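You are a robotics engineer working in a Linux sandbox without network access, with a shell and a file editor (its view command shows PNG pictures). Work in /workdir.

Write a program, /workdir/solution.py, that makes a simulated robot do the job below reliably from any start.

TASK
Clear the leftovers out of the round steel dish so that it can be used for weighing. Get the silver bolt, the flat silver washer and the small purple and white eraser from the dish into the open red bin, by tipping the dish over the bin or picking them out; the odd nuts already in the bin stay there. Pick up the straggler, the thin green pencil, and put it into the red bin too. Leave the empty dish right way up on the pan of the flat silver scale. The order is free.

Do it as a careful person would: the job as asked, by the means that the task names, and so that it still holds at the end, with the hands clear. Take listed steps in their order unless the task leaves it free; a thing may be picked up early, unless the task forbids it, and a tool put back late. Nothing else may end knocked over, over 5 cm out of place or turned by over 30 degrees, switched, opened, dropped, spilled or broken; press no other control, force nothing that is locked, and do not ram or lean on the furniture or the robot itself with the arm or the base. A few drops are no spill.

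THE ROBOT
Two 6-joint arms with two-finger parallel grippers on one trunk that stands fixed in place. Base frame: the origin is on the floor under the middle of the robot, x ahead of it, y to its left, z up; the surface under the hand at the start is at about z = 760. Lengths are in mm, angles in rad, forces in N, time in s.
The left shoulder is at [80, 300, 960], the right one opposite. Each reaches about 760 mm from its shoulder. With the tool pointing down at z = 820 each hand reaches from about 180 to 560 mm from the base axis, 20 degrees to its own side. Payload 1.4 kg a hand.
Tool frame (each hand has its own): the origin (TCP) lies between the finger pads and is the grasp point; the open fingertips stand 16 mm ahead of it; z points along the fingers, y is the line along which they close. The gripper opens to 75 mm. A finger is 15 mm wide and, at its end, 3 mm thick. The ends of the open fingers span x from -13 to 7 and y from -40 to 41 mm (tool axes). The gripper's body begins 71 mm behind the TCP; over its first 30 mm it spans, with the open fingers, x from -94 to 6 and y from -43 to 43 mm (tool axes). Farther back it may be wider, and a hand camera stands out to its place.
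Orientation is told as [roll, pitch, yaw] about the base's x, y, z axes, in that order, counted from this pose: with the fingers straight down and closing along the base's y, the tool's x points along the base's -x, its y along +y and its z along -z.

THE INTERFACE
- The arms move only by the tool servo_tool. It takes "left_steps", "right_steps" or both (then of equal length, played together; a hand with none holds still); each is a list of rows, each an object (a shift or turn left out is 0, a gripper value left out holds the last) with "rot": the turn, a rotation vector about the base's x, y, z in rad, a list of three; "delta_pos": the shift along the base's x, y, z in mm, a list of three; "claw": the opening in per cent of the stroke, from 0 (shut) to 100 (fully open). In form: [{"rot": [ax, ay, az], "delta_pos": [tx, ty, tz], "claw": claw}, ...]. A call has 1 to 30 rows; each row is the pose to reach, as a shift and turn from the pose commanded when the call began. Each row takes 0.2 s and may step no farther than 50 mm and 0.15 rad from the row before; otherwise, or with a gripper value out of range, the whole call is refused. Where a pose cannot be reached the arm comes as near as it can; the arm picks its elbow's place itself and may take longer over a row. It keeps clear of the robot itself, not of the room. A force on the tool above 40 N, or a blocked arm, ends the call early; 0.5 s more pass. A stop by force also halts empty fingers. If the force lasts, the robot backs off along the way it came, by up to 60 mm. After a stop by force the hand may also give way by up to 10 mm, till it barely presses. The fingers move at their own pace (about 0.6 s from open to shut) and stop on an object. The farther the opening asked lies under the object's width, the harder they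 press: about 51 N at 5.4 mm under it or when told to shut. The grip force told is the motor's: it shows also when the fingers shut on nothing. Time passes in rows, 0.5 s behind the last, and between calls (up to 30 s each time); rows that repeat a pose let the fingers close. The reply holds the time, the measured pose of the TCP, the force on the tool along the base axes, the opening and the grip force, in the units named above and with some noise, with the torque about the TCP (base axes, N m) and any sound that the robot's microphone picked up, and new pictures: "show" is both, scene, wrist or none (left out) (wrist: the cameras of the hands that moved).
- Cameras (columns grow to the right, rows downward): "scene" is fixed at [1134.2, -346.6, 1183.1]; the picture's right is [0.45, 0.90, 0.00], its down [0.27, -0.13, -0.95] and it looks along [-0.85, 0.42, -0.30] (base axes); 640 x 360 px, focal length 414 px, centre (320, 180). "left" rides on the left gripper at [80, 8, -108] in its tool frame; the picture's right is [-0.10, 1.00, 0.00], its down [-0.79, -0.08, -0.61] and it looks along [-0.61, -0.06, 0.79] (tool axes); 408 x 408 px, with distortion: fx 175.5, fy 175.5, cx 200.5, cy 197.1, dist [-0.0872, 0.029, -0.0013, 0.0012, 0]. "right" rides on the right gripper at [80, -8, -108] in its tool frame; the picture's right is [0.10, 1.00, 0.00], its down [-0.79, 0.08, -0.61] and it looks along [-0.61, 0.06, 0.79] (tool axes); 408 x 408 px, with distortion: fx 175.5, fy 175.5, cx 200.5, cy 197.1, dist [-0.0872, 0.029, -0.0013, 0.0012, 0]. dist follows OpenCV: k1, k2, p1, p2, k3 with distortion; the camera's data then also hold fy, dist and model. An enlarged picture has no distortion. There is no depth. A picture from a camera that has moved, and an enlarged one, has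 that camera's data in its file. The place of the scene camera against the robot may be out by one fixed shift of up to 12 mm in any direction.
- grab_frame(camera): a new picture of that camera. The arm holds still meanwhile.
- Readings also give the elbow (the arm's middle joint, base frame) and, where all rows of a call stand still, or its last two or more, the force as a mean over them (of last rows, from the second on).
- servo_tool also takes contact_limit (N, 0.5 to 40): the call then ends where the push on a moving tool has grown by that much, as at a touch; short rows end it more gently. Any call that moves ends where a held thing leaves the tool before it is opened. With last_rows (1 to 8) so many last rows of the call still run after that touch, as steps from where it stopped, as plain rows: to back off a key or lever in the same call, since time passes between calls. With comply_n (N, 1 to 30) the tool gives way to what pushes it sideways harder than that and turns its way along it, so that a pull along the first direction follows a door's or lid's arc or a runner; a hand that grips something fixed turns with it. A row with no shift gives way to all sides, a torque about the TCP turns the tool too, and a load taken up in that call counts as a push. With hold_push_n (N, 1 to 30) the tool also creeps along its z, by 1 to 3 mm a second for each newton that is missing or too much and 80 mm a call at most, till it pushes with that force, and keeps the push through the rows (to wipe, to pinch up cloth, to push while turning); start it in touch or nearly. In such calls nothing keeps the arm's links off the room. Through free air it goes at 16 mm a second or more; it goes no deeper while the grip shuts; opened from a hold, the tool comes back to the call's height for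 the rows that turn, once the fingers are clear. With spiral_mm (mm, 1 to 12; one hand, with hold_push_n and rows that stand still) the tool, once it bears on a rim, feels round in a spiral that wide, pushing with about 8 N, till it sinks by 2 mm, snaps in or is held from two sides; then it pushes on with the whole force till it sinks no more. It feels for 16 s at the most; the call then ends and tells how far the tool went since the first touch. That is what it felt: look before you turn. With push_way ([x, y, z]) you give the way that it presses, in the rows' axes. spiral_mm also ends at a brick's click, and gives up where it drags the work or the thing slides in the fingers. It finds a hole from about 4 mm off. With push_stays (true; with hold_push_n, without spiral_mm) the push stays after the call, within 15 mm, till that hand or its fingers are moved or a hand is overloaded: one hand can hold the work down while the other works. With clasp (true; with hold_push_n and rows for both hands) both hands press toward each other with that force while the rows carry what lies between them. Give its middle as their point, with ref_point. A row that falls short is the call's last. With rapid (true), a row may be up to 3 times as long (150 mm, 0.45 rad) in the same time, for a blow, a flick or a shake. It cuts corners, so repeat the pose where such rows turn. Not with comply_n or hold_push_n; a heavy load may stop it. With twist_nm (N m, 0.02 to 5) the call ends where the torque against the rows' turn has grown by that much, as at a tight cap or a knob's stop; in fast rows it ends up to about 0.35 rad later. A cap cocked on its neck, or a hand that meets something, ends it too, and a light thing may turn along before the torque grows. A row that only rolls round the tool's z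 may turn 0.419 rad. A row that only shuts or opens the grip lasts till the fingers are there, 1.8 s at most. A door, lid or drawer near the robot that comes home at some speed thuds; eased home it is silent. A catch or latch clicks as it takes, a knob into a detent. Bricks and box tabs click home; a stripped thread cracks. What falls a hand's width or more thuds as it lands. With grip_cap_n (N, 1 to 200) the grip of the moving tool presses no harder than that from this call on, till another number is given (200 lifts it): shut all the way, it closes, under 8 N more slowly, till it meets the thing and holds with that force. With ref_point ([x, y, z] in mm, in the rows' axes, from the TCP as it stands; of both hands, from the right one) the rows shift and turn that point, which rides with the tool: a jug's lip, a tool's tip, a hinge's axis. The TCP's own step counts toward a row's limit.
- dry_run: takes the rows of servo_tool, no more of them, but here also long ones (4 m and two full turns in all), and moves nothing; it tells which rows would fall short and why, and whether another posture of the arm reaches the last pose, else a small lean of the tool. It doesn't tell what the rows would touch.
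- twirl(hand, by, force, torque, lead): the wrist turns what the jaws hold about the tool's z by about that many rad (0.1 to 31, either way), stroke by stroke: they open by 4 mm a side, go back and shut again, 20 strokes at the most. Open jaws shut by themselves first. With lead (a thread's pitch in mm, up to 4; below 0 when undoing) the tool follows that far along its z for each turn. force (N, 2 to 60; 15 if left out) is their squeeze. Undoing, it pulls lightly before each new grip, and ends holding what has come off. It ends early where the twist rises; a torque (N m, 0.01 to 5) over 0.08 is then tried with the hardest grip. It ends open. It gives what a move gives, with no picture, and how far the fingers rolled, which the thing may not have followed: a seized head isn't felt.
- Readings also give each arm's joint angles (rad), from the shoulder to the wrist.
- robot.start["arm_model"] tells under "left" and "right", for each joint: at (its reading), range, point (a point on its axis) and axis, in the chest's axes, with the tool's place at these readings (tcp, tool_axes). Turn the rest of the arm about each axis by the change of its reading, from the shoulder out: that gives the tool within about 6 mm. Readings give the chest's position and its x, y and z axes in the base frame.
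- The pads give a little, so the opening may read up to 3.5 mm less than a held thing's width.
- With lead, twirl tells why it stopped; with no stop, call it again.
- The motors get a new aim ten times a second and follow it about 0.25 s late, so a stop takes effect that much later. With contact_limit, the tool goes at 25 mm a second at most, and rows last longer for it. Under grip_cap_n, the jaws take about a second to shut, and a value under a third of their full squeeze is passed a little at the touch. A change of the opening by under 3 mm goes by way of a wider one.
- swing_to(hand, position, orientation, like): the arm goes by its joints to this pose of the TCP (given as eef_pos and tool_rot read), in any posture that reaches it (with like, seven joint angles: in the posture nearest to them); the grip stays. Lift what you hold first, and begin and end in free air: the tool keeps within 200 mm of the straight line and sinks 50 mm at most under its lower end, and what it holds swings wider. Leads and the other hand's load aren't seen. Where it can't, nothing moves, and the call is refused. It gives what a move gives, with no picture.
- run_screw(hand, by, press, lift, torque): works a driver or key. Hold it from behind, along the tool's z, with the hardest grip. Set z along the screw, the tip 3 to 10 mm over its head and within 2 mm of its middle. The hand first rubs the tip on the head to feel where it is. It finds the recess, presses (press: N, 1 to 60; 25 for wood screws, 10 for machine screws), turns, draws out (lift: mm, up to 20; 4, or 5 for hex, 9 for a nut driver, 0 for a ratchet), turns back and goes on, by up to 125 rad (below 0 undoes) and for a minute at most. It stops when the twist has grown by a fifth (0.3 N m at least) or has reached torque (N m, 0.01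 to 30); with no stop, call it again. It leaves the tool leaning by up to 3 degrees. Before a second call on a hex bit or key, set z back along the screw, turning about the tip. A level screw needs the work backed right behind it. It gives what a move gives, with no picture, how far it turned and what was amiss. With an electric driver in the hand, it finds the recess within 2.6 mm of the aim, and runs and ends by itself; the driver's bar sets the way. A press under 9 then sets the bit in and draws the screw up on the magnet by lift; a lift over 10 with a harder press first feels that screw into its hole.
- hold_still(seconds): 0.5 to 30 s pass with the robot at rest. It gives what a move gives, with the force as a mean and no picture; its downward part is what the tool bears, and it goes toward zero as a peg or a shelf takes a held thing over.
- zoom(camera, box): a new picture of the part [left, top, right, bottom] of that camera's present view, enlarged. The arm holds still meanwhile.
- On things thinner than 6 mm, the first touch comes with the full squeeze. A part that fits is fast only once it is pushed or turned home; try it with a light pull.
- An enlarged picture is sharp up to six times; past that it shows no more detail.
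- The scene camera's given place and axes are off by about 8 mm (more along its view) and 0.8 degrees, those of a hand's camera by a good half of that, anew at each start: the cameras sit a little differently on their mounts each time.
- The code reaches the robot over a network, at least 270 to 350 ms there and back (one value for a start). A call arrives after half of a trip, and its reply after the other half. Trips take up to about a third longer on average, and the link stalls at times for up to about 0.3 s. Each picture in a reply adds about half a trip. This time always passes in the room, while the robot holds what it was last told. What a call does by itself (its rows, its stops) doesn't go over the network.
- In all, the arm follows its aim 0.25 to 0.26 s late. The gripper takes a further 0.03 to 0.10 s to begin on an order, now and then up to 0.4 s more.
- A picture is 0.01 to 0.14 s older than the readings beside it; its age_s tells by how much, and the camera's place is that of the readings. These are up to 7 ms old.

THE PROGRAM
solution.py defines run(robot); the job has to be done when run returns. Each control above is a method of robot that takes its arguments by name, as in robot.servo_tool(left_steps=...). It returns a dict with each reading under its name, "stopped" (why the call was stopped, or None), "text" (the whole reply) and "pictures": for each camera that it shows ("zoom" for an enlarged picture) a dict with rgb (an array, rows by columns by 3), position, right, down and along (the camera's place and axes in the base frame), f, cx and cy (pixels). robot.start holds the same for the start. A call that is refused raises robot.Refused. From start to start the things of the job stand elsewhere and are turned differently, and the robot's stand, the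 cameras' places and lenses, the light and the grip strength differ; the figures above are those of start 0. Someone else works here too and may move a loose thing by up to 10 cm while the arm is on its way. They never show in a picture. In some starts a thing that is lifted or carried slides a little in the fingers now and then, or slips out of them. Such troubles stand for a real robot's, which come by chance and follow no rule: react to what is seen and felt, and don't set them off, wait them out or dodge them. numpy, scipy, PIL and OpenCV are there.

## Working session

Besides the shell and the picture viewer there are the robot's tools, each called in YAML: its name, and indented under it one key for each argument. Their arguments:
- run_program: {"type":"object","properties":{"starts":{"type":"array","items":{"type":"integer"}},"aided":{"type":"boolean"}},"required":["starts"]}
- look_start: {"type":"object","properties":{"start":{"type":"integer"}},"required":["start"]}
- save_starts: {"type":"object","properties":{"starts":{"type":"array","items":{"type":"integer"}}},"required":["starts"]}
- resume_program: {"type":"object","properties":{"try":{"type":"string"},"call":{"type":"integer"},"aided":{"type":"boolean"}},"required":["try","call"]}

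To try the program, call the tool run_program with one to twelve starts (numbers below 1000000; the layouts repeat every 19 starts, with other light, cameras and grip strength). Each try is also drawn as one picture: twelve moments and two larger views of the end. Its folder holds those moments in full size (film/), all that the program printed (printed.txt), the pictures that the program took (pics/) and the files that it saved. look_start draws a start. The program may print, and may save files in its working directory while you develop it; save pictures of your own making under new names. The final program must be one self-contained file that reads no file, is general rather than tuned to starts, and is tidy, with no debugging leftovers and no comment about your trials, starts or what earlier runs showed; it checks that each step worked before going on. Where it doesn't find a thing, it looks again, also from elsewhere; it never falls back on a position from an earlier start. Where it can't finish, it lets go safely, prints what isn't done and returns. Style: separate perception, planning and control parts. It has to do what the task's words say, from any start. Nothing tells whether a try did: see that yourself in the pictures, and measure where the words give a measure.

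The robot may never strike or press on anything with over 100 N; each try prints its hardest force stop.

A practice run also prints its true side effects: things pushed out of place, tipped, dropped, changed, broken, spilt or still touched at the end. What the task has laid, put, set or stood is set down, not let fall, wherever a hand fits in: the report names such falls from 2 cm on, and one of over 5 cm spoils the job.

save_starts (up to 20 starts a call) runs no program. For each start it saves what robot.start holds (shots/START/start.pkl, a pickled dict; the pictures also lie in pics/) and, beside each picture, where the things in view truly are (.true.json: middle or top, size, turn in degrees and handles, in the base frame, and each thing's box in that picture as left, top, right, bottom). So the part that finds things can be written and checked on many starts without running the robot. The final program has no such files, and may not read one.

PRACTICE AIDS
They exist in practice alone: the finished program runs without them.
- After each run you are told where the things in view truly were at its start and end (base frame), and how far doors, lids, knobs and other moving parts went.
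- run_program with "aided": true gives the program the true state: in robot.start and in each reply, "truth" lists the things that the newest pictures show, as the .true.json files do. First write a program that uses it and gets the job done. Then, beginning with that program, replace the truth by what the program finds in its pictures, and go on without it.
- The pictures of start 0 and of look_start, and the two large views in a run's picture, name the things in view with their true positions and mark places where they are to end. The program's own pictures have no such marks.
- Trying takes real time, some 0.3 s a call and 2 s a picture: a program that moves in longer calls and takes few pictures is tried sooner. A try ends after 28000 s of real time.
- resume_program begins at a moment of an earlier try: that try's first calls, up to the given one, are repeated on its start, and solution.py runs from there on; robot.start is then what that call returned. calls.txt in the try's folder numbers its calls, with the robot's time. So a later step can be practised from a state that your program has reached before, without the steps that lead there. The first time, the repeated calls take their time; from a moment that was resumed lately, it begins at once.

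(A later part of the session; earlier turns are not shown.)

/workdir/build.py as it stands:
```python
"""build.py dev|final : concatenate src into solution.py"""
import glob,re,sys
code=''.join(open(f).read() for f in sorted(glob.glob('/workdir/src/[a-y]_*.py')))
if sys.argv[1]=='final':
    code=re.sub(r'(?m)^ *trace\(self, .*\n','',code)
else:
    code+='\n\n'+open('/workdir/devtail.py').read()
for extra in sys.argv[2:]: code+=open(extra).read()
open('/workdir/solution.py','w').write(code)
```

```bash
cd /workdir && cat src/r_*.py; cat devtail.py; cat spilltail.py truthpart.py
```

```text
# ======================================================================================
# Control
# ======================================================================================

class Setback(Exception):
    """A step did not work out; the job goes on from what is seen next."""


class Link:
    """The way to the robot; keeps the latest readings, and counts the thuds that were heard."""

    def __init__(self, robot):
        self.robot, self.reading, self.thuds = robot, robot.start, 0

    def call(self, control, **arguments):
        try:
            reply = getattr(self.robot, control)(**arguments)
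        except self.robot.Refused as refusal:
            raise Setback(f"{control} was refused: {refusal}") from refusal
        self.reading = {**self.reading, **reply}
        self.thuds += str(reply.get("heard")).count("thud")
        return self.reading


class Load:
    """A held thing: its name, the tool's pose in its frame, and where it and the tool were when it was taken."""

    def __init__(self, name, grip, origin, taken_at):
        self.name, self.grip, self.origin, self.taken_at = name, grip, origin, taken_at

    @property
    def balls(self):
        return moved_balls(inverse(self.grip), THING_BALLS[self.name])


class Hand:
    """Moves one soft arm. Its aim leads the wanted pose by the joints' friction and the load's sag.

    In free air the aim is reckoned anew from the readings after each call, so that what is left
    of the error is made good by the next one. While the tool touches something, it is carried on.
    """

    FRICTION = np.radians([0.15, 0.45, 0.28, 0.2, 0.28, 0.22])
    STIFFNESS = np.array([80.0, 80.0, 80.0, 10.0, 10.0, 10.0]) * 1000
    MOST_ROWS = 30

    def __init__(self, link, side):
        self.link, self.side = link, side
        self.arm = Arm(link.reading["arm_model"][side], np.array(link.reading["chest position"]))
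        self.aim, self.wanted, self.drift = self.reading, self.angles, np.zeros(6)
        self.load, self.bearing, self.touching = None, False, False

    @property
    def reading(self):
        axes = Rotation.from_euler("xyz", self.link.reading[self.side + "_tool_rot"]).as_matrix() @ TOOL_DOWN
        return pose(self.link.reading[self.side + "_eef_pos"], axes)

    @property
    def tool(self):
        return self.arm.true_pose(self.reading)

    @property
    def angles(self):
        return self.arm.inverse(self.tool)

    @property
    def width(self):
        return self.link.reading[self.side + "_grip_width"]

    @property
    def lost_load(self):
        return self.load is not None and self.width < GRIP_WIDTHS[self.load.name][0]

    def balls_in_view(self, with_load=True):
        """Balls, in the tool frame, for all that hides a part of this hand's own picture."""
        load = [self.load.balls] if self.load and with_load else []
        return np.vstack([finger_balls(self.width), PALM_BALLS, *load])

    def balls(self):
        """Balls, in the base frame, that fill the forearm, the hand and its load."""
        shape = np.vstack([self.balls_in_view(), CAMERA_BALLS])
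        return np.vstack([moved_balls(self.tool, shape), np.column_stack(self.arm.link_balls(self.angles))])

    def aim_for(self, q):
        lead = self.FRICTION * self.drift
        if self.load and self.bearing:
            weight, centre = THING_WEIGHTS[self.load.name], inverse(self.load.grip)[None, :3, 3]
            heights = apply(self.arm.forward(q + 1e-4 * np.eye(7, 6)), centre)[:, 0, 2]
            lead = lead * (1 + 0.18 * weight) + weight * (heights[:6] - heights[6]) / 1e-4 / self.STIFFNESS
        return self.arm.reading_for(self.arm.forward(np.clip(q + lead, self.arm.limits[:, 0] + 0.01, self.arm.limits[:, 1] - 0.01)))

    def play(self, aims, opening):
        """Sends aims to the robot, in as few calls as its limits allow."""
        aims = np.vstack([blend(a, b, 45, 0.14) for a, b in zip([self.aim] + aims[:-1], aims)])
        for first in range(0, len(aims), self.MOST_ROWS):
            part = aims[first:first + self.MOST_ROWS]
            rows = [{"delta_pos": (aim[:3, 3] - self.aim[:3, 3]).tolist(),
                     "rot": turn_vector(aim[:3, :3] @ self.aim[:3, :3].T).tolist()} for aim in part]
            if opening is not None:
                rows = [{**row, "claw": 100 * opening / STROKE} for row in rows]
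            stopped = self.link.call("servo_tool", **{self.side + "_steps": rows})["stopped"]
            self.aim = part[-1]
            if stopped or self.lost_load:
                self.bearing &= not self.lost_load
                self.aim, self.touching = self.aim_for(self.angles), False
                raise Setback(f"the {self.load.name} slipped out" if self.lost_load else f"the {self.side} arm was {stopped}")

    def follow(self, tools, opening=None, touching=False, rows=24):
        """Moves along tool poses, and corrects the aim after so many rows each time."""
        for part in np.array_split(self.arm.inverse(np.asarray(tools)), -(-len(tools) // rows)):
            aims, before = [], self.wanted if self.touching else self.angles
            for q in part:
                self.drift, before = np.clip(self.drift + (q - before) / 0.004, -1, 1), q
                aims.append(self.aim_for(q))
            self.play(aims + aims[-1:], opening)
            self.wanted, self.touching = part[-1], touching
            if not touching:
                self.aim = self.aim_for(self.angles)
                distance, angle = gap(self.tool, self.arm.forward(self.wanted))
                if distance > 35 or angle > 0.2:
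                    raise Setback(f"the {self.side} arm fell short")

    def slide(self, goal, step=15.0, **how):
        """Moves straight to a pose."""
        self.follow(blend(self.tool, goal, step), **how)

    def settle(self, goal, within=2.0):
        for _ in range(3):
            if gap(self.tool, goal)[0] > within:
                self.slide(goal)

    def set_opening(self, opening):
        self.play([self.aim] * 5, opening)

    def touch_down(self, goal, deepest=40.0):
        """Sinks until the tool lags behind; gives how far over goal it met something, or None."""
        for depth in np.arange(10.0, deepest + 1, 10.0):
            start = self.arm.forward(self.wanted) if self.touching else self.tool
            self.follow(blend(start, shifted(goal, -UP * depth), 5.0), touching=True)
            if self.tool[2, 3] - (goal[2, 3] - depth) > 6.0:
                return self.tool[2, 3] - goal[2, 3]
        return None

    def ease(self):
        """Stops pressing: aims at where the tool is, and leaves a load's weight to what it stands on."""
        self.bearing = False
        self.drift = np.zeros(6)
        self.wanted = self.angles
        self.follow([self.tool] * 2, touching=True)

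    def release(self, opening):
        self.ease()
        self.load = None
        self.set_opening(opening)
import sys, time, pickle, traceback
np.set_printoptions(precision=2,suppress=True,linewidth=200)
_NAMES={'dish':'steel parts dish','bin':'parts bin','scale':'kitchen scale','pencil':'pencil','part':'none'}
_NOW=[0]; _T={}; _LOG=[]; _OUT=None; _VIEWS=[]
def _short(t): return '%s%s y%s t%s'%(t['name'][-6:],[int(x) for x in t['centre']],t.get('yaw'),t.get('tilt',0))
def _say(*a): print(*a,file=_OUT,flush=True)
class _Rec:
    def __init__(s,robot):
        s._r=robot; s.start=robot.start; s.Refused=robot.Refused; _LOG.append(('start',{},robot.start)); s.note(robot.start)
    def note(s,r):
        _NOW[0]=r.get('time',_NOW[0])
        for t in r.get('truth',[]):
            if t['name'] in(*_NAMES.values(),'bolt','washer','eraser') and 'centre' in t:
                old=_T.get(t['name']); _T[t['name']]=t
                if old and np.linalg.norm(np.subtract(old['centre'],t['centre']))>3 and (t['name'] in('parts bin','kitchen scale') or t['name'] in('pencil','steel parts dish') and max(old['centre'][2],t['centre'][2])<783): _say('   !!! MOVED',_short(old),_short(t))
        for l in r['text'].split('\n'):
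            if l.startswith('heard') : _say('   ',len(_LOG)-1,r['time'],l)
        if r.get('stopped'): _say('   STOPPED',r['stopped'])
    def __getattr__(s,n):
        f=getattr(s._r,n)
        def call(**k):
            r=f(**k); _LOG.append((n,k,r)); s.note(r); return r
        return call
def trace(job,what,*a):
    head='%3d %5.1f %s'%(len(_LOG)-1,_NOW[0],what)
    if what=='spot':
        name,sg,view=a; t=_T.get(_NAMES[name]); o=''
        if sg is not None:
            o='%s yaw %.0f w%.2f s%.2f tilt %s'%(sg.frame[:3,3].round(0),np.degrees(yaw_of(sg.frame)),sg.weight,sg.seen,np.degrees(sg.tilt[:2]).round(1))
            if t: o+=' | err %s %.0f'%((sg.frame[:3,3]-t['centre']+UP*t['size'][2]/2).round(0),0 if name=='dish' else np.degrees(wrap(yaw_of(sg.frame)-np.radians(t['yaw']))))
        _say(head,name,o); _VIEWS.append((len(_LOG)-1,name,view.camera.frame,sg and (sg.frame,sg.support,sg.seen,sg.tilt)))
    elif what=='held':
        d=inverse(a[2])@a[1]; tip=apply(a[2],[(0,0,16)])[0]; _say(head,'%.2f r%.0f h%.0f'%(a[0],np.hypot(*tip[:2]),tip[2]),np.degrees(turn_vector(d[:3,:3])).round(0),'lean %.0f'%np.degrees(np.arcsin(a[2][:3,0]@DISH_WALL)),_short(_T[_NAMES['dish']]) if _T else '')
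    elif what=='down':
        h=min(job.arms.hands.values(),key=lambda h:gap(h.tool,a[1])[0]); _say(head,a[0],h.tool[:3,3]-a[1][:3,3],_short(_T[_NAMES[a[0]]]) if _NAMES[a[0]] in _T else '')
    else: _say(head,*[np.round(x,2) if isinstance(x,(float,np.ndarray)) else x for x in a])
_run=run
def run(robot):
    global _OUT
    _OUT=open('out.txt','w'); t0=time.time(); c0=time.process_time()
    try: _run(_Rec(robot))
    except Exception: _say(traceback.format_exc()); print(traceback.format_exc().splitlines()[-1])
    finally:
        _say('real %.0f cpu %.0f'%(time.time()-t0,time.process_time()-c0),[_short(t) for t in _T.values()])
        pickle.dump(_LOG,open('log.pkl','wb')); pickle.dump(_VIEWS,open('views.pkl','wb'))

# dev only: tip the dish low over its own spot, so that the parts land on the bench
_pour=Handler.pour
def _spill(self,hand):
    Handler.pour=_pour
    o=hand.load.origin; lip=turn(UP*SPILL_AT)@np.array([DISH_RADIUS,0,DISH_HEIGHT]); best=None
    for toward in np.radians(np.arange(0,360,10)):
      for at in np.radians([110,140,180,220,250]):
        lip=DISH_RADIUS*heading(at)+UP*DISH_HEIGHT; tilts=np.radians(np.arange(20,81,5.))
        R=about(UP,toward)@about((0,1,0),tilts)@about(UP,-at); aim=o[:3,3]+UP*(15+42*np.cos(tilts))[:,None]-heading(toward)*25
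        tools=pose(aim-R@lip,R)@hand.load.grip; sl,g=self.arms.planner(hand).room(tools,self.arms.planner(hand).obstacles(),3.,hand.load.balls)
        v=min(sl.min(),.3)*100+min(g.min(),30)-3*np.abs(hand.arm.inverse(tools[0])-hand.angles).max()
        if best is None or v>best[0]: best=(v,tools)
    tools=best[1]; self.arms.travel(hand,shifted(tools[0],UP*40)); hand.follow(tools,rows=7); hand.follow(tools[-1:].repeat(3,axis=0)); self.arms.keep_upright=False; self.arms.rise(hand)
SPILL_AT=0
Handler.pour=_spill

# dev only: parts from the truth
def _true_parts():
    b=_T['parts bin']; B=flat_pose(*b['centre'][:2],760,np.radians(b['yaw']))
    F=[flat_pose(*_T[n]['centre'][:2],760,np.radians(_T[n]['yaw']+0)) for n in('bolt','eraser','washer') if _T[n]['centre'][2]<775]
    return [f for f in F if np.any(np.abs(inverse(B)@f)[:2,3]>BIN_SIZE[:2]/2)]
def newcomers(before,now,solids): return [f[:3,3] for f in _true_parts()]
def _near(view,c):
    return Sighting(min(_true_parts(),key=lambda f:np.linalg.norm(f[:2,3]-c)),1.,1.)
SHAPES['part'].find=lambda view,h,lo,hi:_near(view,(lo+hi)/2)
SHAPES['part'].near=lambda view,g:_near(view,g[:2,3])
```

```bash
cd /workdir && sed -n 1,300p src/s_job.py
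```

```text
class Arms:
    """Gets the two hands about, clear of each other and of the things whose poses are known."""

    def __init__(self, link, things):
        self.hands = {side: Hand(link, side) for side in HANDS}
        self.things, self.tried_grasps, self.keep_upright = things, [], True

    def other(self, hand):
        return next(other for other in self.hands.values() if other is not hand)

    def planner(self, hand, among_arms=False):
        return Planner(hand.arm, self.things, self.other(hand).balls()[::3] if among_arms else None, self.tried_grasps)

    def carried(self, hand):
        """The balls of a hand's load, and the axis of the tool that has to stay up for it."""
        if hand.load is None:
            return None, None
        return hand.load.balls, inverse(hand.load.grip)[:3, 2] if hand.load.name == "dish" and self.keep_upright else None

    def travel(self, hand, goal, opening=None):
        """Moves through free air; where no way is found, it tries once more from higher up."""
        load, upright = self.carried(hand)
        for _ in range(2):
            way = self.planner(hand, True).way(hand.tool, goal, max(hand.width, opening or 0), load, upright)
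            if way is not None:
                hand.follow(way, opening)
                return
            self.rise(hand)
        raise Setback(f"no clear way for the {hand.side} hand")

    def rise(self, hand):
        hand.follow(self.planner(hand).way_out(hand.tool, hand.width, self.carried(hand)[0]), rows=5)

    def park(self, *hands):
        for hand in hands or self.hands.values():
            parking = self.planner(hand).parking()
            if gap(hand.tool, parking)[0] > 30:
                self.travel(hand, parking, STROKE)


# ======================================================================================
# The job
# ======================================================================================

class Lookout:
    """Keeps the poses of the standing things up to date, by taking the cameras to where they see them."""

    BENCH = ((-100, -500), (750, 720))
    GOOD = {"bin": 0.3, "dish": 0.68, "scale": 0.7, "pencil": 0.4, "part": 0.5}
    CLEAR = {"bin": 0.45, "scale": 0.8}
    DISTANCE = {"bin": 340.0, "dish": 250.0, "scale": 320.0, "pencil": 270.0, "part": 230.0}
    MOST_SPECKS, STRAY_RANGE = 200, 230.0

    def __init__(self, link, arms, things):
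        self.arms, self.things = arms, things
        self.eyes = Eyes(link, arms.hands)
        self.first_views = [self.eyes.view_of("scene", link.reading["pictures"]["scene"])]

    def level_at(self, frame):
        """The height of what a thing at that place stands on."""
        on_scale = "scale" in self.things and np.all(np.abs(inverse(self.things["scale"]) @ frame)[:2, 3] < SCALE_SIZE[:2] / 2)
        return TABLE + SCALE_SIZE[2] * on_scale

    def levelled(self, name, frame):
        return flat_pose(*frame[:2, 3], TABLE if name in ("bin", "scale") else self.level_at(frame), yaw_of(frame))

    def survey(self):
        """Raises both hands, and finds the things roughly with the scene camera."""
        for hand in self.arms.hands.values():
            hand.slide(shifted(hand.tool, UP * max(TABLE + 245 - hand.tool[2, 3], 1)), 30)
        self.arms.park()
        self.first_views.append(self.eyes.view("scene"))
        for name in ("bin", "dish", "scale", "pencil"):
            best = max((SHAPES[name].find(view, TABLE, *self.BENCH) for view in self.first_views), key=weight)
            trace(self, "spot", name, best, self.first_views[-1])
            if weight(best) > 0.8 * self.GOOD[name]:
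                self.things[name] = flat_pose(*best.frame[:2, 3], TABLE, yaw_of(best.frame))

    def plan_view(self, hand, name, frame, near=None, earlier=(), farther=0.0):
        return self.arms.planner(hand).look(
            apply(frame, KEY_POINTS[name]), self.DISTANCE[name] + farther, self.eyes.hand_camera(hand), hand.balls_in_view(),
            hand.tool if near is None else near, *self.arms.carried(hand), earlier)

    def best_viewer(self, name):
        return max(self.arms.hands.values(), key=lambda hand: self.plan_view(hand, name, self.things[name])[0])

    def view_of(self, hand, name, frame, **how):
        """Takes a hand's camera to where it sees a thing at that pose well, and gives the view."""
        self.arms.park(self.arms.other(hand))
        merit, tool = self.plan_view(hand, name, frame, **how)
        if not np.isfinite(merit):
            raise Setback(f"no view of the {name}")
        self.arms.travel(hand, tool, None if hand.load else STROKE)
        return self.eyes.view(hand.side)

    def spot(self, name, view, around, reach=130.0):
        """The sighting of a thing within reach of a pose, or None if the view does not show it clearly."""
        sighting = SHAPES[name].find(view, around[2, 3], around[:2, 3] - reach, around[:2, 3] + reach)
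        trace(self, "spot", name, sighting, view)
        if weight(sighting) >= self.GOOD[name] and np.abs(sighting.frame - around)[:2, 3].max() < reach + 40:
            return sighting
        return None

    def leads(self, hand, name):
        """Where a thing may be: where it last was, where the scene camera sees it, where a search finds it."""
        if name in self.things:
            yield self.things[name]
        if hand.load is None:
            self.arms.park(hand)
        sighting = SHAPES[name].find(self.eyes.view("scene"), TABLE, *self.BENCH)
        if weight(sighting) > 0.6 * self.GOOD[name]:
            yield sighting.frame
        for searcher in self.arms.hands.values() if hand.load is None else ():
            for place in self.arms.planner(searcher).search_places():
                sighting = self.spot(name, self.view_of(searcher, "scale", place, farther=40), place, 230)
                if sighting:
                    yield sighting.frame

    def inspect(self, hand, name, lead, near=None, earlier=()):
        """Looks at a place from up to three sides, until the thing shows well. Gives the view and the sighting, or None."""
        found, earlier = None, list(earlier)
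        for tries in range(3):
            lead = self.levelled(name, lead)
            view = self.view_of(hand, name, lead, near=near, earlier=earlier)
            sighting = self.spot(name, view, shifted(lead, UP * self.eyes.sag(hand)))
            earlier.append(view.camera.place)
            if sighting:
                if sighting.weight > self.CLEAR.get(name, np.inf):
                    self.eyes.learn_pose(hand, sighting, lead[2, 3])
                    trace(self, "tilt", hand.side, np.degrees(hand.arm.tilt), self.eyes.sag(hand))
                found, lead = (view, sighting), sighting.frame
                self.things[name] = lead
            if (sighting and sighting.seen > 0.7) or (found is None and tries == 1):
                break
        return found

    def locate(self, hand, name, **how):
        """Finds a thing with a hand's camera. Gives the view and the sighting."""
        for lead in self.leads(hand, name):
            found = self.inspect(hand, name, lead, **how)
            if found:
                return found
        raise Setback(f"the {name} was not found")

    def track(self, hand, name):
        """Corrects the pose of a thing that lies under the hand, and gives the shift."""
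        view, before = self.eyes.view(hand.side), self.things[name]
        sighting, close = self.spot(name, view, before), SHAPES[name].near(view, before)
        trace(self, "spot", name, close, view)
        if weight(close) > max(0.9 * self.GOOD[name], weight(sighting) - 0.1):
            sighting = close
        if sighting is None:
            raise Setback(f"the {name} is not under the hand")
        yaw = 0.0 if name == "dish" else wrap(2 * (yaw_of(sighting.frame) - yaw_of(before))) / 2
        now = self.things[name] = flat_pose(*sighting.frame[:3, 3], yaw_of(before) + yaw)
        if np.linalg.norm((now - before)[:2, 3]) > 40 or abs(yaw) > 0.2:
            raise Setback(f"the {name} has moved")
        return now @ inverse(before)

    def confirm(self, hand, name):
        """Looks past the load at the bin or the scale, and tells whether it shows where it is thought to be."""
        view, before = self.eyes.view(hand.side), self.things[name]
        sighting = SHAPES[name].near(view, before)
        trace(self, "spot", name, sighting, view)
        if sighting is None or sighting.support < self.GOOD[name] or sighting.seen < 0.3:
            return False
        distance, angle = gap(sighting.frame, before)
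        trace(self, "confirm", name, distance, angle)
        if distance > 35 or angle > 0.15:
            return False
        if sighting.weight > self.CLEAR[name] and sighting.seen > 0.65:
            self.things[name] = sighting.frame
        return True

    def check_load(self, hand):
        """Makes sure that the load is still held, and takes note of how the dish hangs."""
        load = hand.load
        trace(self, "hold", load.name, hand.width)
        if hand.lost_load:
            raise Setback(f"the {load.name} slipped out")
        if load.name == "dish":
            grip, support = SHAPES["dish"].fit_held(self.eyes.view(hand.side, False), load.grip)
            trace(self, "held", support, load.grip, grip)
            if support > 0.6:
                load.grip = grip

    def dish_contents(self, hand, earlier=()):
        """The view, and the points where it shows something on the floor of the standing dish."""
        view, sighting = self.locate(hand, "dish", earlier=earlier)
        contents = SHAPES["dish"].contents(view, sighting.seeming(view))
        trace(self, "contents", len(contents))
        return view, apply(inverse(view.misread(-sighting.tilt[:2])), contents)

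    def shows_in_dish(self, hand):
        """Whether something shows in the dish from three sides; what the steel mirrors changes with the side."""
        earlier = []
        for _ in range(3):
            view, contents = self.dish_contents(hand, earlier)
            if len(contents) <= self.MOST_SPECKS:
                return False
            earlier.append(view.camera.place)
        return True

    def shows_in_bin(self, hand, name):
        """Whether the pencil's green or the eraser's purple shows in the bin, seen from up to three sides."""
        earlier = []
        for _ in range(3):
            view, sighting = self.locate(hand, "bin", earlier=earlier)
            count = SHAPES["bin"].shows_inside(view, sighting.seeming(view), view.green > 0.085 if name == "pencil" else view.purple)
            trace(self, "in bin", name, count)
            if count >= 15:
                return True
            earlier.append(view.camera.place)
        return False

    def find_stray(self, hand, dish_spot):
        """Whether a part has turned up on the bench, near the dish's way to the bin; takes note of its pose."""
        self.arms.park()
        way = np.linspace(dish_spot, self.things["bin"][:3, 3], 6)
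        solids = [apply(self.things[name], KEY_POINTS[name]) for name in ("bin", "scale", "dish") if name in self.things]
        leads = newcomers(self.first_views[-1], self.eyes.view("scene"), solids)
        leads = [lead for lead in leads if np.linalg.norm(way - lead, axis=1).min() < self.STRAY_RANGE]
        trace(self, "leads", np.array(leads))
        return any(self.inspect(hand, "part", pose(lead)) for lead in leads[:4])


class Handler:
    """Picks things up, sets them down, and tips the dish."""

    HIGHEST_TOUCH = {"dish": 15.0, "pencil": 28.0, "part": 28.0}
    LEAST_RIM_HELD = 11.0

    def __init__(self, arms, lookout, things):
        self.arms, self.lookout, self.things = arms, lookout, things

    def pick(self, hand, name, tool, grip):
        """Comes down on a grasp in stages, aims anew at each, then grips the thing and lifts it."""
        self.arms.tried_grasps.append(tool)
        self.arms.travel(hand, hover_over(tool, Planner.HOVERS[0]), OPENINGS[name])
        for height in Planner.HOVERS:
            for _ in range(3):
                hand.settle(hover_over(tool, height), 4.0)
                before, tool = tool, self.lookout.track(hand, name) @ tool
                if hand.arm.slack(hand.arm.inverse(tool)) < 0.02:
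                    raise Setback(f"the {name} lies farther off than it seemed")
                if gap(before, tool)[0] < height / 6:
                    break
        if name == "dish":
            hand.settle(hover_over(tool, 34), 3.0)
            hand.slide(hover_over(tool, 8), 8)
        else:
            hand.slide(hover_over(tool, 22), 12)
            hand.settle(shifted(tool, UP * 18))
        self.pinch(hand, name, tool)
        if name == "pencil":
            grip = self.pencil_grip(hand)
        hand.load, hand.bearing = Load(name, grip, self.things.pop(name), hand.tool), True
        hand.slide(shifted(tool, UP * LIFT), 12)
        self.check_grip(hand)

    def pinch(self, hand, name, tool):
        """Sinks until the fingers touch, and shuts them. On the bench they keep touching, to grip as deep as they can."""
        met = hand.touch_down(tool)
        trace(self, "down", name, tool)
        if met is None or met > self.HIGHEST_TOUCH[name]:
            raise Setback(f"the fingers did not come down beside the {name}")
        if name == "dish":
            hand.ease()
        hand.set_opening(0)
        trace(self, "shut", name, hand.width)
        if not GRIP_WIDTHS[name][0] < hand.width < GRIP_WIDTHS[name][1]:
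            hand.release(OPENINGS[name])
            raise Setback(f"the fingers missed the {name}")

    def check_grip(self, hand):
        """Makes sure that the load is held well enough to go on; a dish that has slid to its brim is gripped anew."""
        self.lookout.check_load(hand)
        if hand.load.name == "dish" and apply(hand.load.grip, [(0, 0, FINGERTIP)])[0, 2] > DISH_HEIGHT - self.LEAST_RIM_HELD:
            raise Setback("the dish has slid in the fingers")

    def pencil_grip(self, hand):
        """How the pencil lies between the fingers that have just shut on it."""
        tips, pencil = apply(hand.tool, [(0, 0, FINGERTIP)])[0], self.things["pencil"]
        sighting = self.lookout.spot("pencil", self.lookout.eyes.view(hand.side), shifted(pencil, UP * (tips[2] - pencil[2, 3])))
        across = hand.tool[:3, 1]
        along = unit(np.cross(across, UP))
        middle = tips + along * np.clip(((sighting.frame if sighting else pencil)[:3, 3] - tips) @ along, -50, 50)
        return inverse(pose(middle, np.column_stack([along, across, np.cross(along, across)]))) @ hand.tool

    def set_down(self, hand, frames_now, ground=None):
        """Sets the load down at one of the poses that frames_now gives; ground names the thing to set it on."""
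        def plan(near=None):
            merit, tool = self.arms.planner(hand).place(hand.load.name, hand.load.grip, frames_now(), near)
            trace(self, "place", merit)
            if not np.isfinite(merit):
                raise Setback(f"the {hand.side} hand cannot set the {hand.load.name} down there")
            return tool
```

```bash
cd /workdir && sed -n 300,600p src/s_job.py
```

```text
        tool = plan()
        for _ in range(4):
            self.arms.travel(hand, shifted(tool, UP * 45))
            self.lookout.check_load(hand)
            if ground and not self.lookout.confirm(hand, ground):
                self.lookout.locate(hand, ground)
                ground = None
            tool = plan(tool)
            distance, angle = gap(hand.tool, shifted(tool, UP * 45))
            if distance < 40 and angle < 0.35:
                break
        else:
            raise Setback(f"the place for the {hand.load.name} keeps changing")
        hand.slide(shifted(tool, UP * 25))
        hand.settle(shifted(tool, UP * np.clip(hand.tool[2, 3] - tool[2, 3], 10, 25)), 3.0)
        self.let_down(hand, tool)
        hand.slide(hover_over(hand.tool, 55), 12)

    def let_down(self, hand, tool, opening=None, deepest=40.0):
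        """Lowers the load until it stands, and lets go of it."""
        met = hand.touch_down(tool, deepest)
        trace(self, "met", met)
        if met is None:
            raise Setback(f"the {hand.load.name} met no ground")
        name, frame = hand.load.name, hand.tool @ inverse(hand.load.grip)
        self.things[name] = self.lookout.levelled(name, frame)
        hand.release(opening or OPENINGS[name])

    def lay_in_bin(self, hand):
        """Lowers the load to the bottom of the bin and leaves it there."""
        name = hand.load.name
        for located in (False, True):
            bin_frame = self.things["bin"]
            _, low, over = self.arms.planner(hand).into_bin(name, hand.load.grip)
            trace(self, "into bin", _)
            if low is None:
                raise Setback("the hand does not fit into the bin")
            self.arms.travel(hand, over)
            hand.settle(over, 12.0)
            if self.lookout.confirm(hand, "bin") or located:
                break
            self.lookout.locate(hand, "bin", near=over)
        low, over = self.things["bin"] @ inverse(bin_frame) @ np.array([low, over])
        self.lookout.check_load(hand)
        hand.follow(blend(over, shifted(low, UP * 40), 18))
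        hand.slide(shifted(low, UP * 24), 8)
        self.let_down(hand, low, OPENINGS_IN_BIN[name])
        hand.follow(blend(hand.tool, over, 12), rows=7)

    def line_up_pour(self, hand):
        """Brings the held dish to the start of a pour that suits how it hangs and where the bin shows; gives that pour."""
        located = False
        for _ in range(5):
            grip, bin_frame = hand.load.grip, self.things["bin"]
            _, path = self.arms.planner(hand).pour(grip)
            trace(self, "pour", _)
            if path is None:
                raise Setback("no way to tip the dish over the bin")
            self.arms.travel(hand, path[0])
            hand.settle(path[0], 4.0)
            self.check_grip(hand)
            if not self.lookout.confirm(hand, "bin") and not located:
                located = self.lookout.locate(hand, "bin")
            elif gap(grip, hand.load.grip)[1] < 0.12 and gap(bin_frame, self.things["bin"])[0] < 15:
                return path
        raise Setback("the dish does not come to rest over the bin")

    def pour(self, hand):
        """Tips the held dish past upright over the bin and rights it; once more if nothing is heard to land."""
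        thuds = hand.link.thuds
        for _ in range(2):
            path = self.line_up_pour(hand)
            hand.follow(path, rows=8)
            hand.follow(path[-1:].repeat(4, axis=0))
            trace(self, "poured")
            hand.follow(path[::-2], rows=12)
            self.lookout.check_load(hand)
            if hand.link.thuds > thuds:
                break

    def put_back(self, hand):
        """Sets the load down where it came from, if need be just as it was taken."""
        load = hand.load
        frames = all_round(load.origin[:3, 3]) if load.name == "dish" else load.origin[None]
        if np.isfinite(self.arms.planner(hand).place(load.name, load.grip, frames)[0]):
            self.set_down(hand, lambda: frames)
            return
        self.arms.travel(hand, shifted(load.taken_at, UP * LIFT))
        hand.slide(shifted(load.taken_at, UP * 30))
        self.let_down(hand, shifted(load.taken_at, UP * 15), deepest=60.0)
        self.arms.rise(hand)

    def make_safe(self, hand):
        """Leaves the hand empty and in free air."""
        if hand.lost_load:
            self.things[hand.load.name] = self.lookout.levelled(hand.load.name, hand.tool @ inverse(hand.load.grip))
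            hand.load = None
        if hand.load is None and hand.width < 20:
            hand.release(OPENINGS["dish"])
        if hand.tool[2, 3] < TABLE + 140:
            self.arms.rise(hand)
        if hand.load is not None:
            self.put_back(hand)

    def let_go(self):
        """The last resort: lowers what a hand still holds straight down until it stands."""
        for hand in self.arms.hands.values():
            if hand.load is not None and not hand.lost_load:
                self.let_down(hand, hand.tool, deepest=hand.tool[2, 3] - TABLE + 20)
                self.arms.rise(hand)


class Job:
    """Works through the goals; after a setback it makes the hands safe and goes on from what it sees."""

    MOST_SETBACKS = 8
    EASY, FAIR = -1.2, -1.5
    MOST_OFF_PAN = 25.0

    def __init__(self, robot):
        self.link, self.things = Link(robot), {}
        self.arms = Arms(self.link, self.things)
        self.lookout = Lookout(self.link, self.arms, self.things)
        self.handler = Handler(self.arms, self.lookout, self.things)
        self.left = self.arms.hands["left"]
        self.emptied = self.placed = self.pencil_laid = self.upset = False
        self.free_spot, self.pours, self.placings = None, 0, 0

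    def pan(self):
        return apply(self.things["scale"], SCALE_PAN[None])[0]

    def in_bin(self, frame):
        return np.all(np.abs(inverse(self.things["bin"]) @ frame)[:2, 3] < BIN_SIZE[:2] / 2)

    # ---- taking things ----

    def plan_grasp(self, hand, name, spot, for_bin=False):
        """Looks at a thing, and plans the grasp for what is to be done with it."""
        if name == "dish":
            _, contents = self.lookout.dish_contents(hand)
        else:
            contents = ()
            self.lookout.locate(hand, name)
        plan = self.arms.planner(hand).grasp(name, spot, for_bin, contents)
        trace(self, "plan", hand.side, name, plan[0])
        return plan

    def take(self, hand, name, plan):
        _, tool, grip = plan
        if tool is None:
            raise Setback(f"the {name} is out of the {hand.side} hand's reach")
        if name == "dish" and self.lookout.level_at(self.things[name]) == TABLE:
            self.free_spot = self.things[name][:3, 3]
        self.placed &= name != "dish"
        self.handler.pick(hand, name, tool, grip)

    def take_for(self, name, spot_now):
        """Whichever hand can best set a thing down at a spot takes it; gives that hand."""
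        hand = max(self.arms.hands.values(), key=lambda hand: self.arms.planner(hand).grasp(name, spot_now())[0])
        self.lookout.locate(hand, "scale")
        self.take(hand, name, self.plan_grasp(hand, name, spot_now()))
        return hand

    def bring_closer(self, name):
        """Moves a thing to where the dish has stood; only the left hand reaches the bin, and it reaches there too."""
        self.handler.set_down(self.take_for(name, lambda: self.free_spot), lambda: all_round(self.free_spot))

    def is_far(self, name):
        return self.free_spot is not None and np.linalg.norm((self.things[name][:3, 3] - self.free_spot)[:2]) > 60

    # ---- the pencil ----

    def move_pencil(self, only_if_easy):
        """A pencil that lies awkwardly waits until the dish has made room for laying it closer."""
        self.lookout.locate(self.left, "bin")
        plan = self.plan_grasp(self.left, "pencil", None, True)
        if self.in_bin(self.things["pencil"]):
            self.pencil_laid = True
        elif plan[0] >= self.EASY or not only_if_easy:
            if plan[0] < self.FAIR and self.placed and self.is_far("pencil"):
                self.bring_closer("pencil")
                plan = self.plan_grasp(self.left, "pencil", None, True)
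            self.take(self.left, "pencil", plan)
            self.handler.lay_in_bin(self.left)
            self.pencil_laid = True

    def settle_pencil(self, only_if_easy=False):
        """Does what is left to do with the pencil, and checks that it shows in the bin."""
        if not self.pencil_laid:
            self.move_pencil(only_if_easy)
        if self.pencil_laid and not self.lookout.shows_in_bin(self.left, "pencil"):
            self.pencil_laid = False
            raise Setback("the pencil does not show in the bin")

    # ---- the dish ----

    def empty_dish(self):
        self.lookout.locate(self.left, "bin")
        if "scale" not in self.things or not self.lookout.inspect(self.left, "scale", self.things["scale"]):
            self.lookout.locate(self.arms.hands["right"], "scale")
        self.arms.keep_upright = True
        if self.placed:
            self.bring_closer("dish")
        self.take(self.left, "dish", self.plan_grasp(self.left, "dish", self.pan(), True))
        self.handler.pour(self.left)
        self.emptied, self.arms.keep_upright, self.pours = True, False, self.pours + 1

    def move_dish(self):
        """The hand that has poured goes on to the scale; if that is too far, the other one takes over on the table."""
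        if not self.emptied:
            self.empty_dish()
            if self.arms.planner(self.left).place("dish", self.left.load.grip, all_round(self.pan()))[0] < self.EASY:
                self.handler.set_down(self.left, lambda: all_round(self.free_spot))
        if not self.placed:
            hand = self.left if self.left.load else self.take_for("dish", self.pan)
            self.handler.set_down(hand, lambda: all_round(self.pan()), "scale")
            self.placed, self.placings = True, self.placings + 1

    def settle_dish(self):
        """Does what is left to do with the dish, and checks that it stands on the pan with nothing in it."""
        self.move_dish()
        hand = self.lookout.best_viewer("scale")
        view, _ = self.lookout.locate(hand, "scale")
        sighting = self.lookout.spot("dish", view, pose(self.pan()))
        leftovers = self.lookout.shows_in_dish(hand)
        off_pan = np.linalg.norm(((sighting.frame if sighting else self.things["dish"])[:3, 3] - self.pan())[:2])
        trace(self, "off pan", off_pan)
        if off_pan > self.MOST_OFF_PAN + 8 * (self.placings > 1):
            self.placed = False
            raise Setback("the dish is not on the middle of the pan")
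        if leftovers:
            self.emptied = self.pours > 2
            raise Setback("something still shows in the dish")

    # ---- the whole ----

    def gather_strays(self):
        """Puts parts that have got onto the bench into the bin."""
        for _ in range(4):
            if self.free_spot is None or not self.lookout.find_stray(self.left, self.free_spot):
                return
            self.take(self.left, "part", self.arms.planner(self.left).grasp("part", None, True))
            self.handler.lay_in_bin(self.left)
        raise Setback("a part still lies on the bench")

    def check_bin(self):
        if not self.lookout.shows_in_bin(self.left, "eraser"):
            print("not done: the eraser does not show in the bin")

    def attempt(self, goal, *arguments):
        """Tries for a goal until it is reached or has failed too often; tells whether it was reached."""
        for _ in range(self.MOST_SETBACKS):
            try:
                for hand in self.arms.hands.values() if self.upset else ():
                    self.handler.make_safe(hand)
                self.upset = False
                goal(*arguments)
                return True
            except Setback as setback:
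                print(f"setback: {setback}")
                trace(self, "SETBACK", setback)
                self.upset = True
        return False

    def do(self):
        self.attempt(self.lookout.survey)
        pencil_done = self.attempt(self.settle_pencil, True) and self.pencil_laid
        dish_done = self.attempt(self.settle_dish)
        if not pencil_done:
            pencil_done = self.attempt(self.settle_pencil)
            dish_done = self.attempt(self.settle_dish)
        if not self.attempt(self.gather_strays):
            print("not done: a part lies on the bench")
        self.attempt(self.check_bin)
        if not self.attempt(self.arms.park):
            self.upset = False
            self.attempt(self.handler.let_go)
        if not pencil_done:
            print("not done: the pencil is not in the bin")
        if not dish_done:
            print("not done: the dish is not empty" if self.placed else "not done: the dish is not on the scale")


def run(robot):
    Job(robot).do()
```

```bash
cd /workdir && cat dbg.py lib.py cal.py vv.py pm.sh && python build.py dev spilltail.py truthpart.py && python -c "import solution" && ls runs | tail -30
```

```text
from lib import *
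from vv import *
import t4
np.set_printoptions(precision=2,suppress=True,linewidth=200)
NAMES={'dish':'steel parts dish','bin':'parts bin','scale':'kitchen scale','pencil':'pencil'}
def V(run): return pickle.load(open(f'/workdir/runs/{run}/views.pkl','rb'))
def pic(l,n): 
    ps=l[n][2]['pictures']; k=list(ps)[0]; return k,ps[k]
def rp(r,h): return pose(r[h+'_eef_pos'],Rotation.from_euler('xyz',r[h+'_tool_rot']).as_matrix()@TOOL_DOWN)
def shot(run,n,rows=300):
    l=L(run); c,p=pic(l,n); im=p['rgb'].copy()
    for m,name,cf,sg in V(run):
        if m==n and sg:
            f=sg[0]
            if c in HANDS:
                piv=rp(l[n][2],c)[:3,3]; sp=turn(-sg[3]); f=pose(piv-sp@piv,sp)@f
            t4.draw(im,Camera.of(p).at(cf),{name:f})
    im=im[:rows]; cv2.putText(im,f'{run[-7:]}:{n}',(3,12),0,.45,(255,255,0)); return im
def show(items,cols=4,name='v/a.png',rows=260): sheet([shot(r,n,rows) for r,n in items],cols,name)
import glob
from scipy.optimize import least_squares
for _f in sorted(glob.glob('/workdir/src/[a-y]_*.py')):
    exec(compile(open(_f).read(), _f, 'exec'))
from dbg import *
class FL:
    def __init__(s,r): s.reading=r
def load(run):
    """yields (n, side, view, q, things, reading)"""
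    l=L(run); link=FL(l[0][2]); hands={h:Hand(link,h) for h in HANDS}; eyes=Eyes(link,hands); T={}
    for n,(name,k,r) in enumerate(l):
        link.reading=r
        for c,p in r['pictures'].items():
            if c in HANDS and n: eyes.learn_mount(hands[c],p)
    out=[]
    for n,(name,k,r) in enumerate(l):
        link.reading=r
        for t in r.get('truth',[]): T[t['name']]=t
        for c,p in r['pictures'].items():
            if c in HANDS:
                th={}
                for nm,tn in NAMES.items():
                    t=T.get(tn)
                    if t and t['tilt']<2 and t['foot_top_z'][0]<780: th[nm]=flat_pose(*t['centre'][:2],t['foot_top_z'][0],np.radians(t['yaw']))
                out.append(dict(n=n,side=c,view=eyes.view_of(c,p),q=hands[c].angles,th=th,width=hands[c].width,arm=hands[c].arm,pic=p))
    return out
def nudged(frame,x,pivot):
    spin=turn(x[:3]); return pose(spin@(frame[:3,3]-pivot)+pivot+x[3:],spin@frame[:3,:3])
def matches(d,cam,reach,names=('bin','dish','scale')):
    v=d['view']; c0=v.camera; v.camera=cam; M=[]
    for n in names:
        if n in d['th'] and np.linalg.norm(d['th'][n][:3,3]-cam.place)<560 and not(n=='dish' and 1<d['width']<10):
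            m=SHAPES[n].match(v,d['th'][n],reach)
            if m: M.append((apply(d['th'][n],SHAPES[n].outline.points[m[0]]),m[1],m[2],m[3]))
    v.camera=c0
    return [np.concatenate(a) for a in zip(*M)] if M else None
def bundle(D,model,prior,reaches=(12,12,8,8,6,4,3,3,2)):
    x=np.zeros(len(prior))
    for reach in reaches:
        Ms=[(d,m) for d in D for m in [matches(d,model(d,x),reach)] if m]
        f=lambda x: np.concatenate([m[3]*np.sum((model(d,x).project(m[0])-m[1])*m[2],1) for d,m in Ms]+[x/prior*1.5])
        x=least_squares(f,x,loss='cauchy',f_scale=max(.7,reach/4),x_scale=prior,max_nfev=6).x
    return x
def joint_model(d,x):
    v=d['view']; arm=d['arm']; mount=inverse(v.tool)@v.camera.frame
    tool=arm.forward(d['q']+x[:6])
    return v.camera.at(tool@pose(x[9:12],np.eye(3))@mount@pose(axes=turn(x[6:9])))
PRIOR=np.array([.02,.02,.02,.05,.05,.05,.01,.01,.01,2,2,2])
if __name__=='__main__':
  np.set_printoptions(precision=1,suppress=True,linewidth=200)
  for run in sys.argv[1:]:
    D=[d for d in load(run) if d['side']=='left' and d['n']]
    x=bundle(D,joint_model,PRIOR); print(run,'dq',np.degrees(x[:6]),'mount',np.degrees(x[6:9]),x[9:])
    ims=[]
    for d in D:
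        cam=joint_model(d,x); piv=d['view'].pivot
        y=bundle([d],lambda d,y:cam.at(nudged(cam.frame,y,piv)),np.array([.02]*3+[8]*3),(5,4,3,2))
        m=matches(d,cam.at(nudged(cam.frame,y,piv)),2)
        e=d['arm'].forward(d['q']+x[:6]); t=d['view'].tool
        print('  %2d w%2.0f q'%(d['n'],d['width']),np.degrees(d['q']).round(0),'model',e[:3,3]-t[:3,3],np.degrees(turn_vector(e[:3,:3]@t[:3,:3].T)),'rest',y[3:],np.degrees(y[:3]),m and len(m[0]))
        ims.append(t4.draw(d['pic']['rgb'].copy(),cam,d['th'])[:260])
    sheet(ims,4,f'v/c{run[-2:]}.png')
import cv2,numpy as np,pickle,sys
def sheet(ims,cols,name,size=None):
    size=size or (ims[0].shape[1],ims[0].shape[0])
    ims=[cv2.resize(i,size,interpolation=cv2.INTER_AREA) for i in ims]
    while len(ims)%cols: ims.append(ims[0]*0)
    cv2.imwrite(name,np.vstack([np.hstack(ims[j:j+cols]) for j in range(0,len(ims),cols)])[:,:,::-1])
def L(d): return pickle.load(open(f'/workdir/runs/{d}/log.pkl','rb'))
import functools
@functools.lru_cache(3)
def L(d):
    l=pickle.load(open(f'/workdir/runs/{d}/log.pkl','rb')); cur={}; out=[]
    for n,k,r in l:
        cur={**cur,**r}; out.append((n,k,cur))
    return out
#!/bin/bash
# pm.sh EVENTS first last : mock on two cores
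export OMP_NUM_THREADS=1 OPENBLAS_NUM_THREADS=1
python mock.py -e $1 $(seq $2 2 $3) > v/m1.txt 2>&1 & python mock.py -e $1 $(seq $(($2+1)) 2 $3) > v/m2.txt 2>&1; wait; cat v/m1.txt v/m2.txt
008_start4
008_start5
008_start6
008_start7
008_start8
008_start9
009_start12
009_start2
009_start8
009_start9
010_start12
010_start2
010_start8
010_start9
011_start13
011_start14
011_start15
011_start16
011_start17
011_start18
011_start27
011_start28
012_start38
012_start39
012_start41
012_start42
012_start43
012_start44
012_start45
012_start46
```

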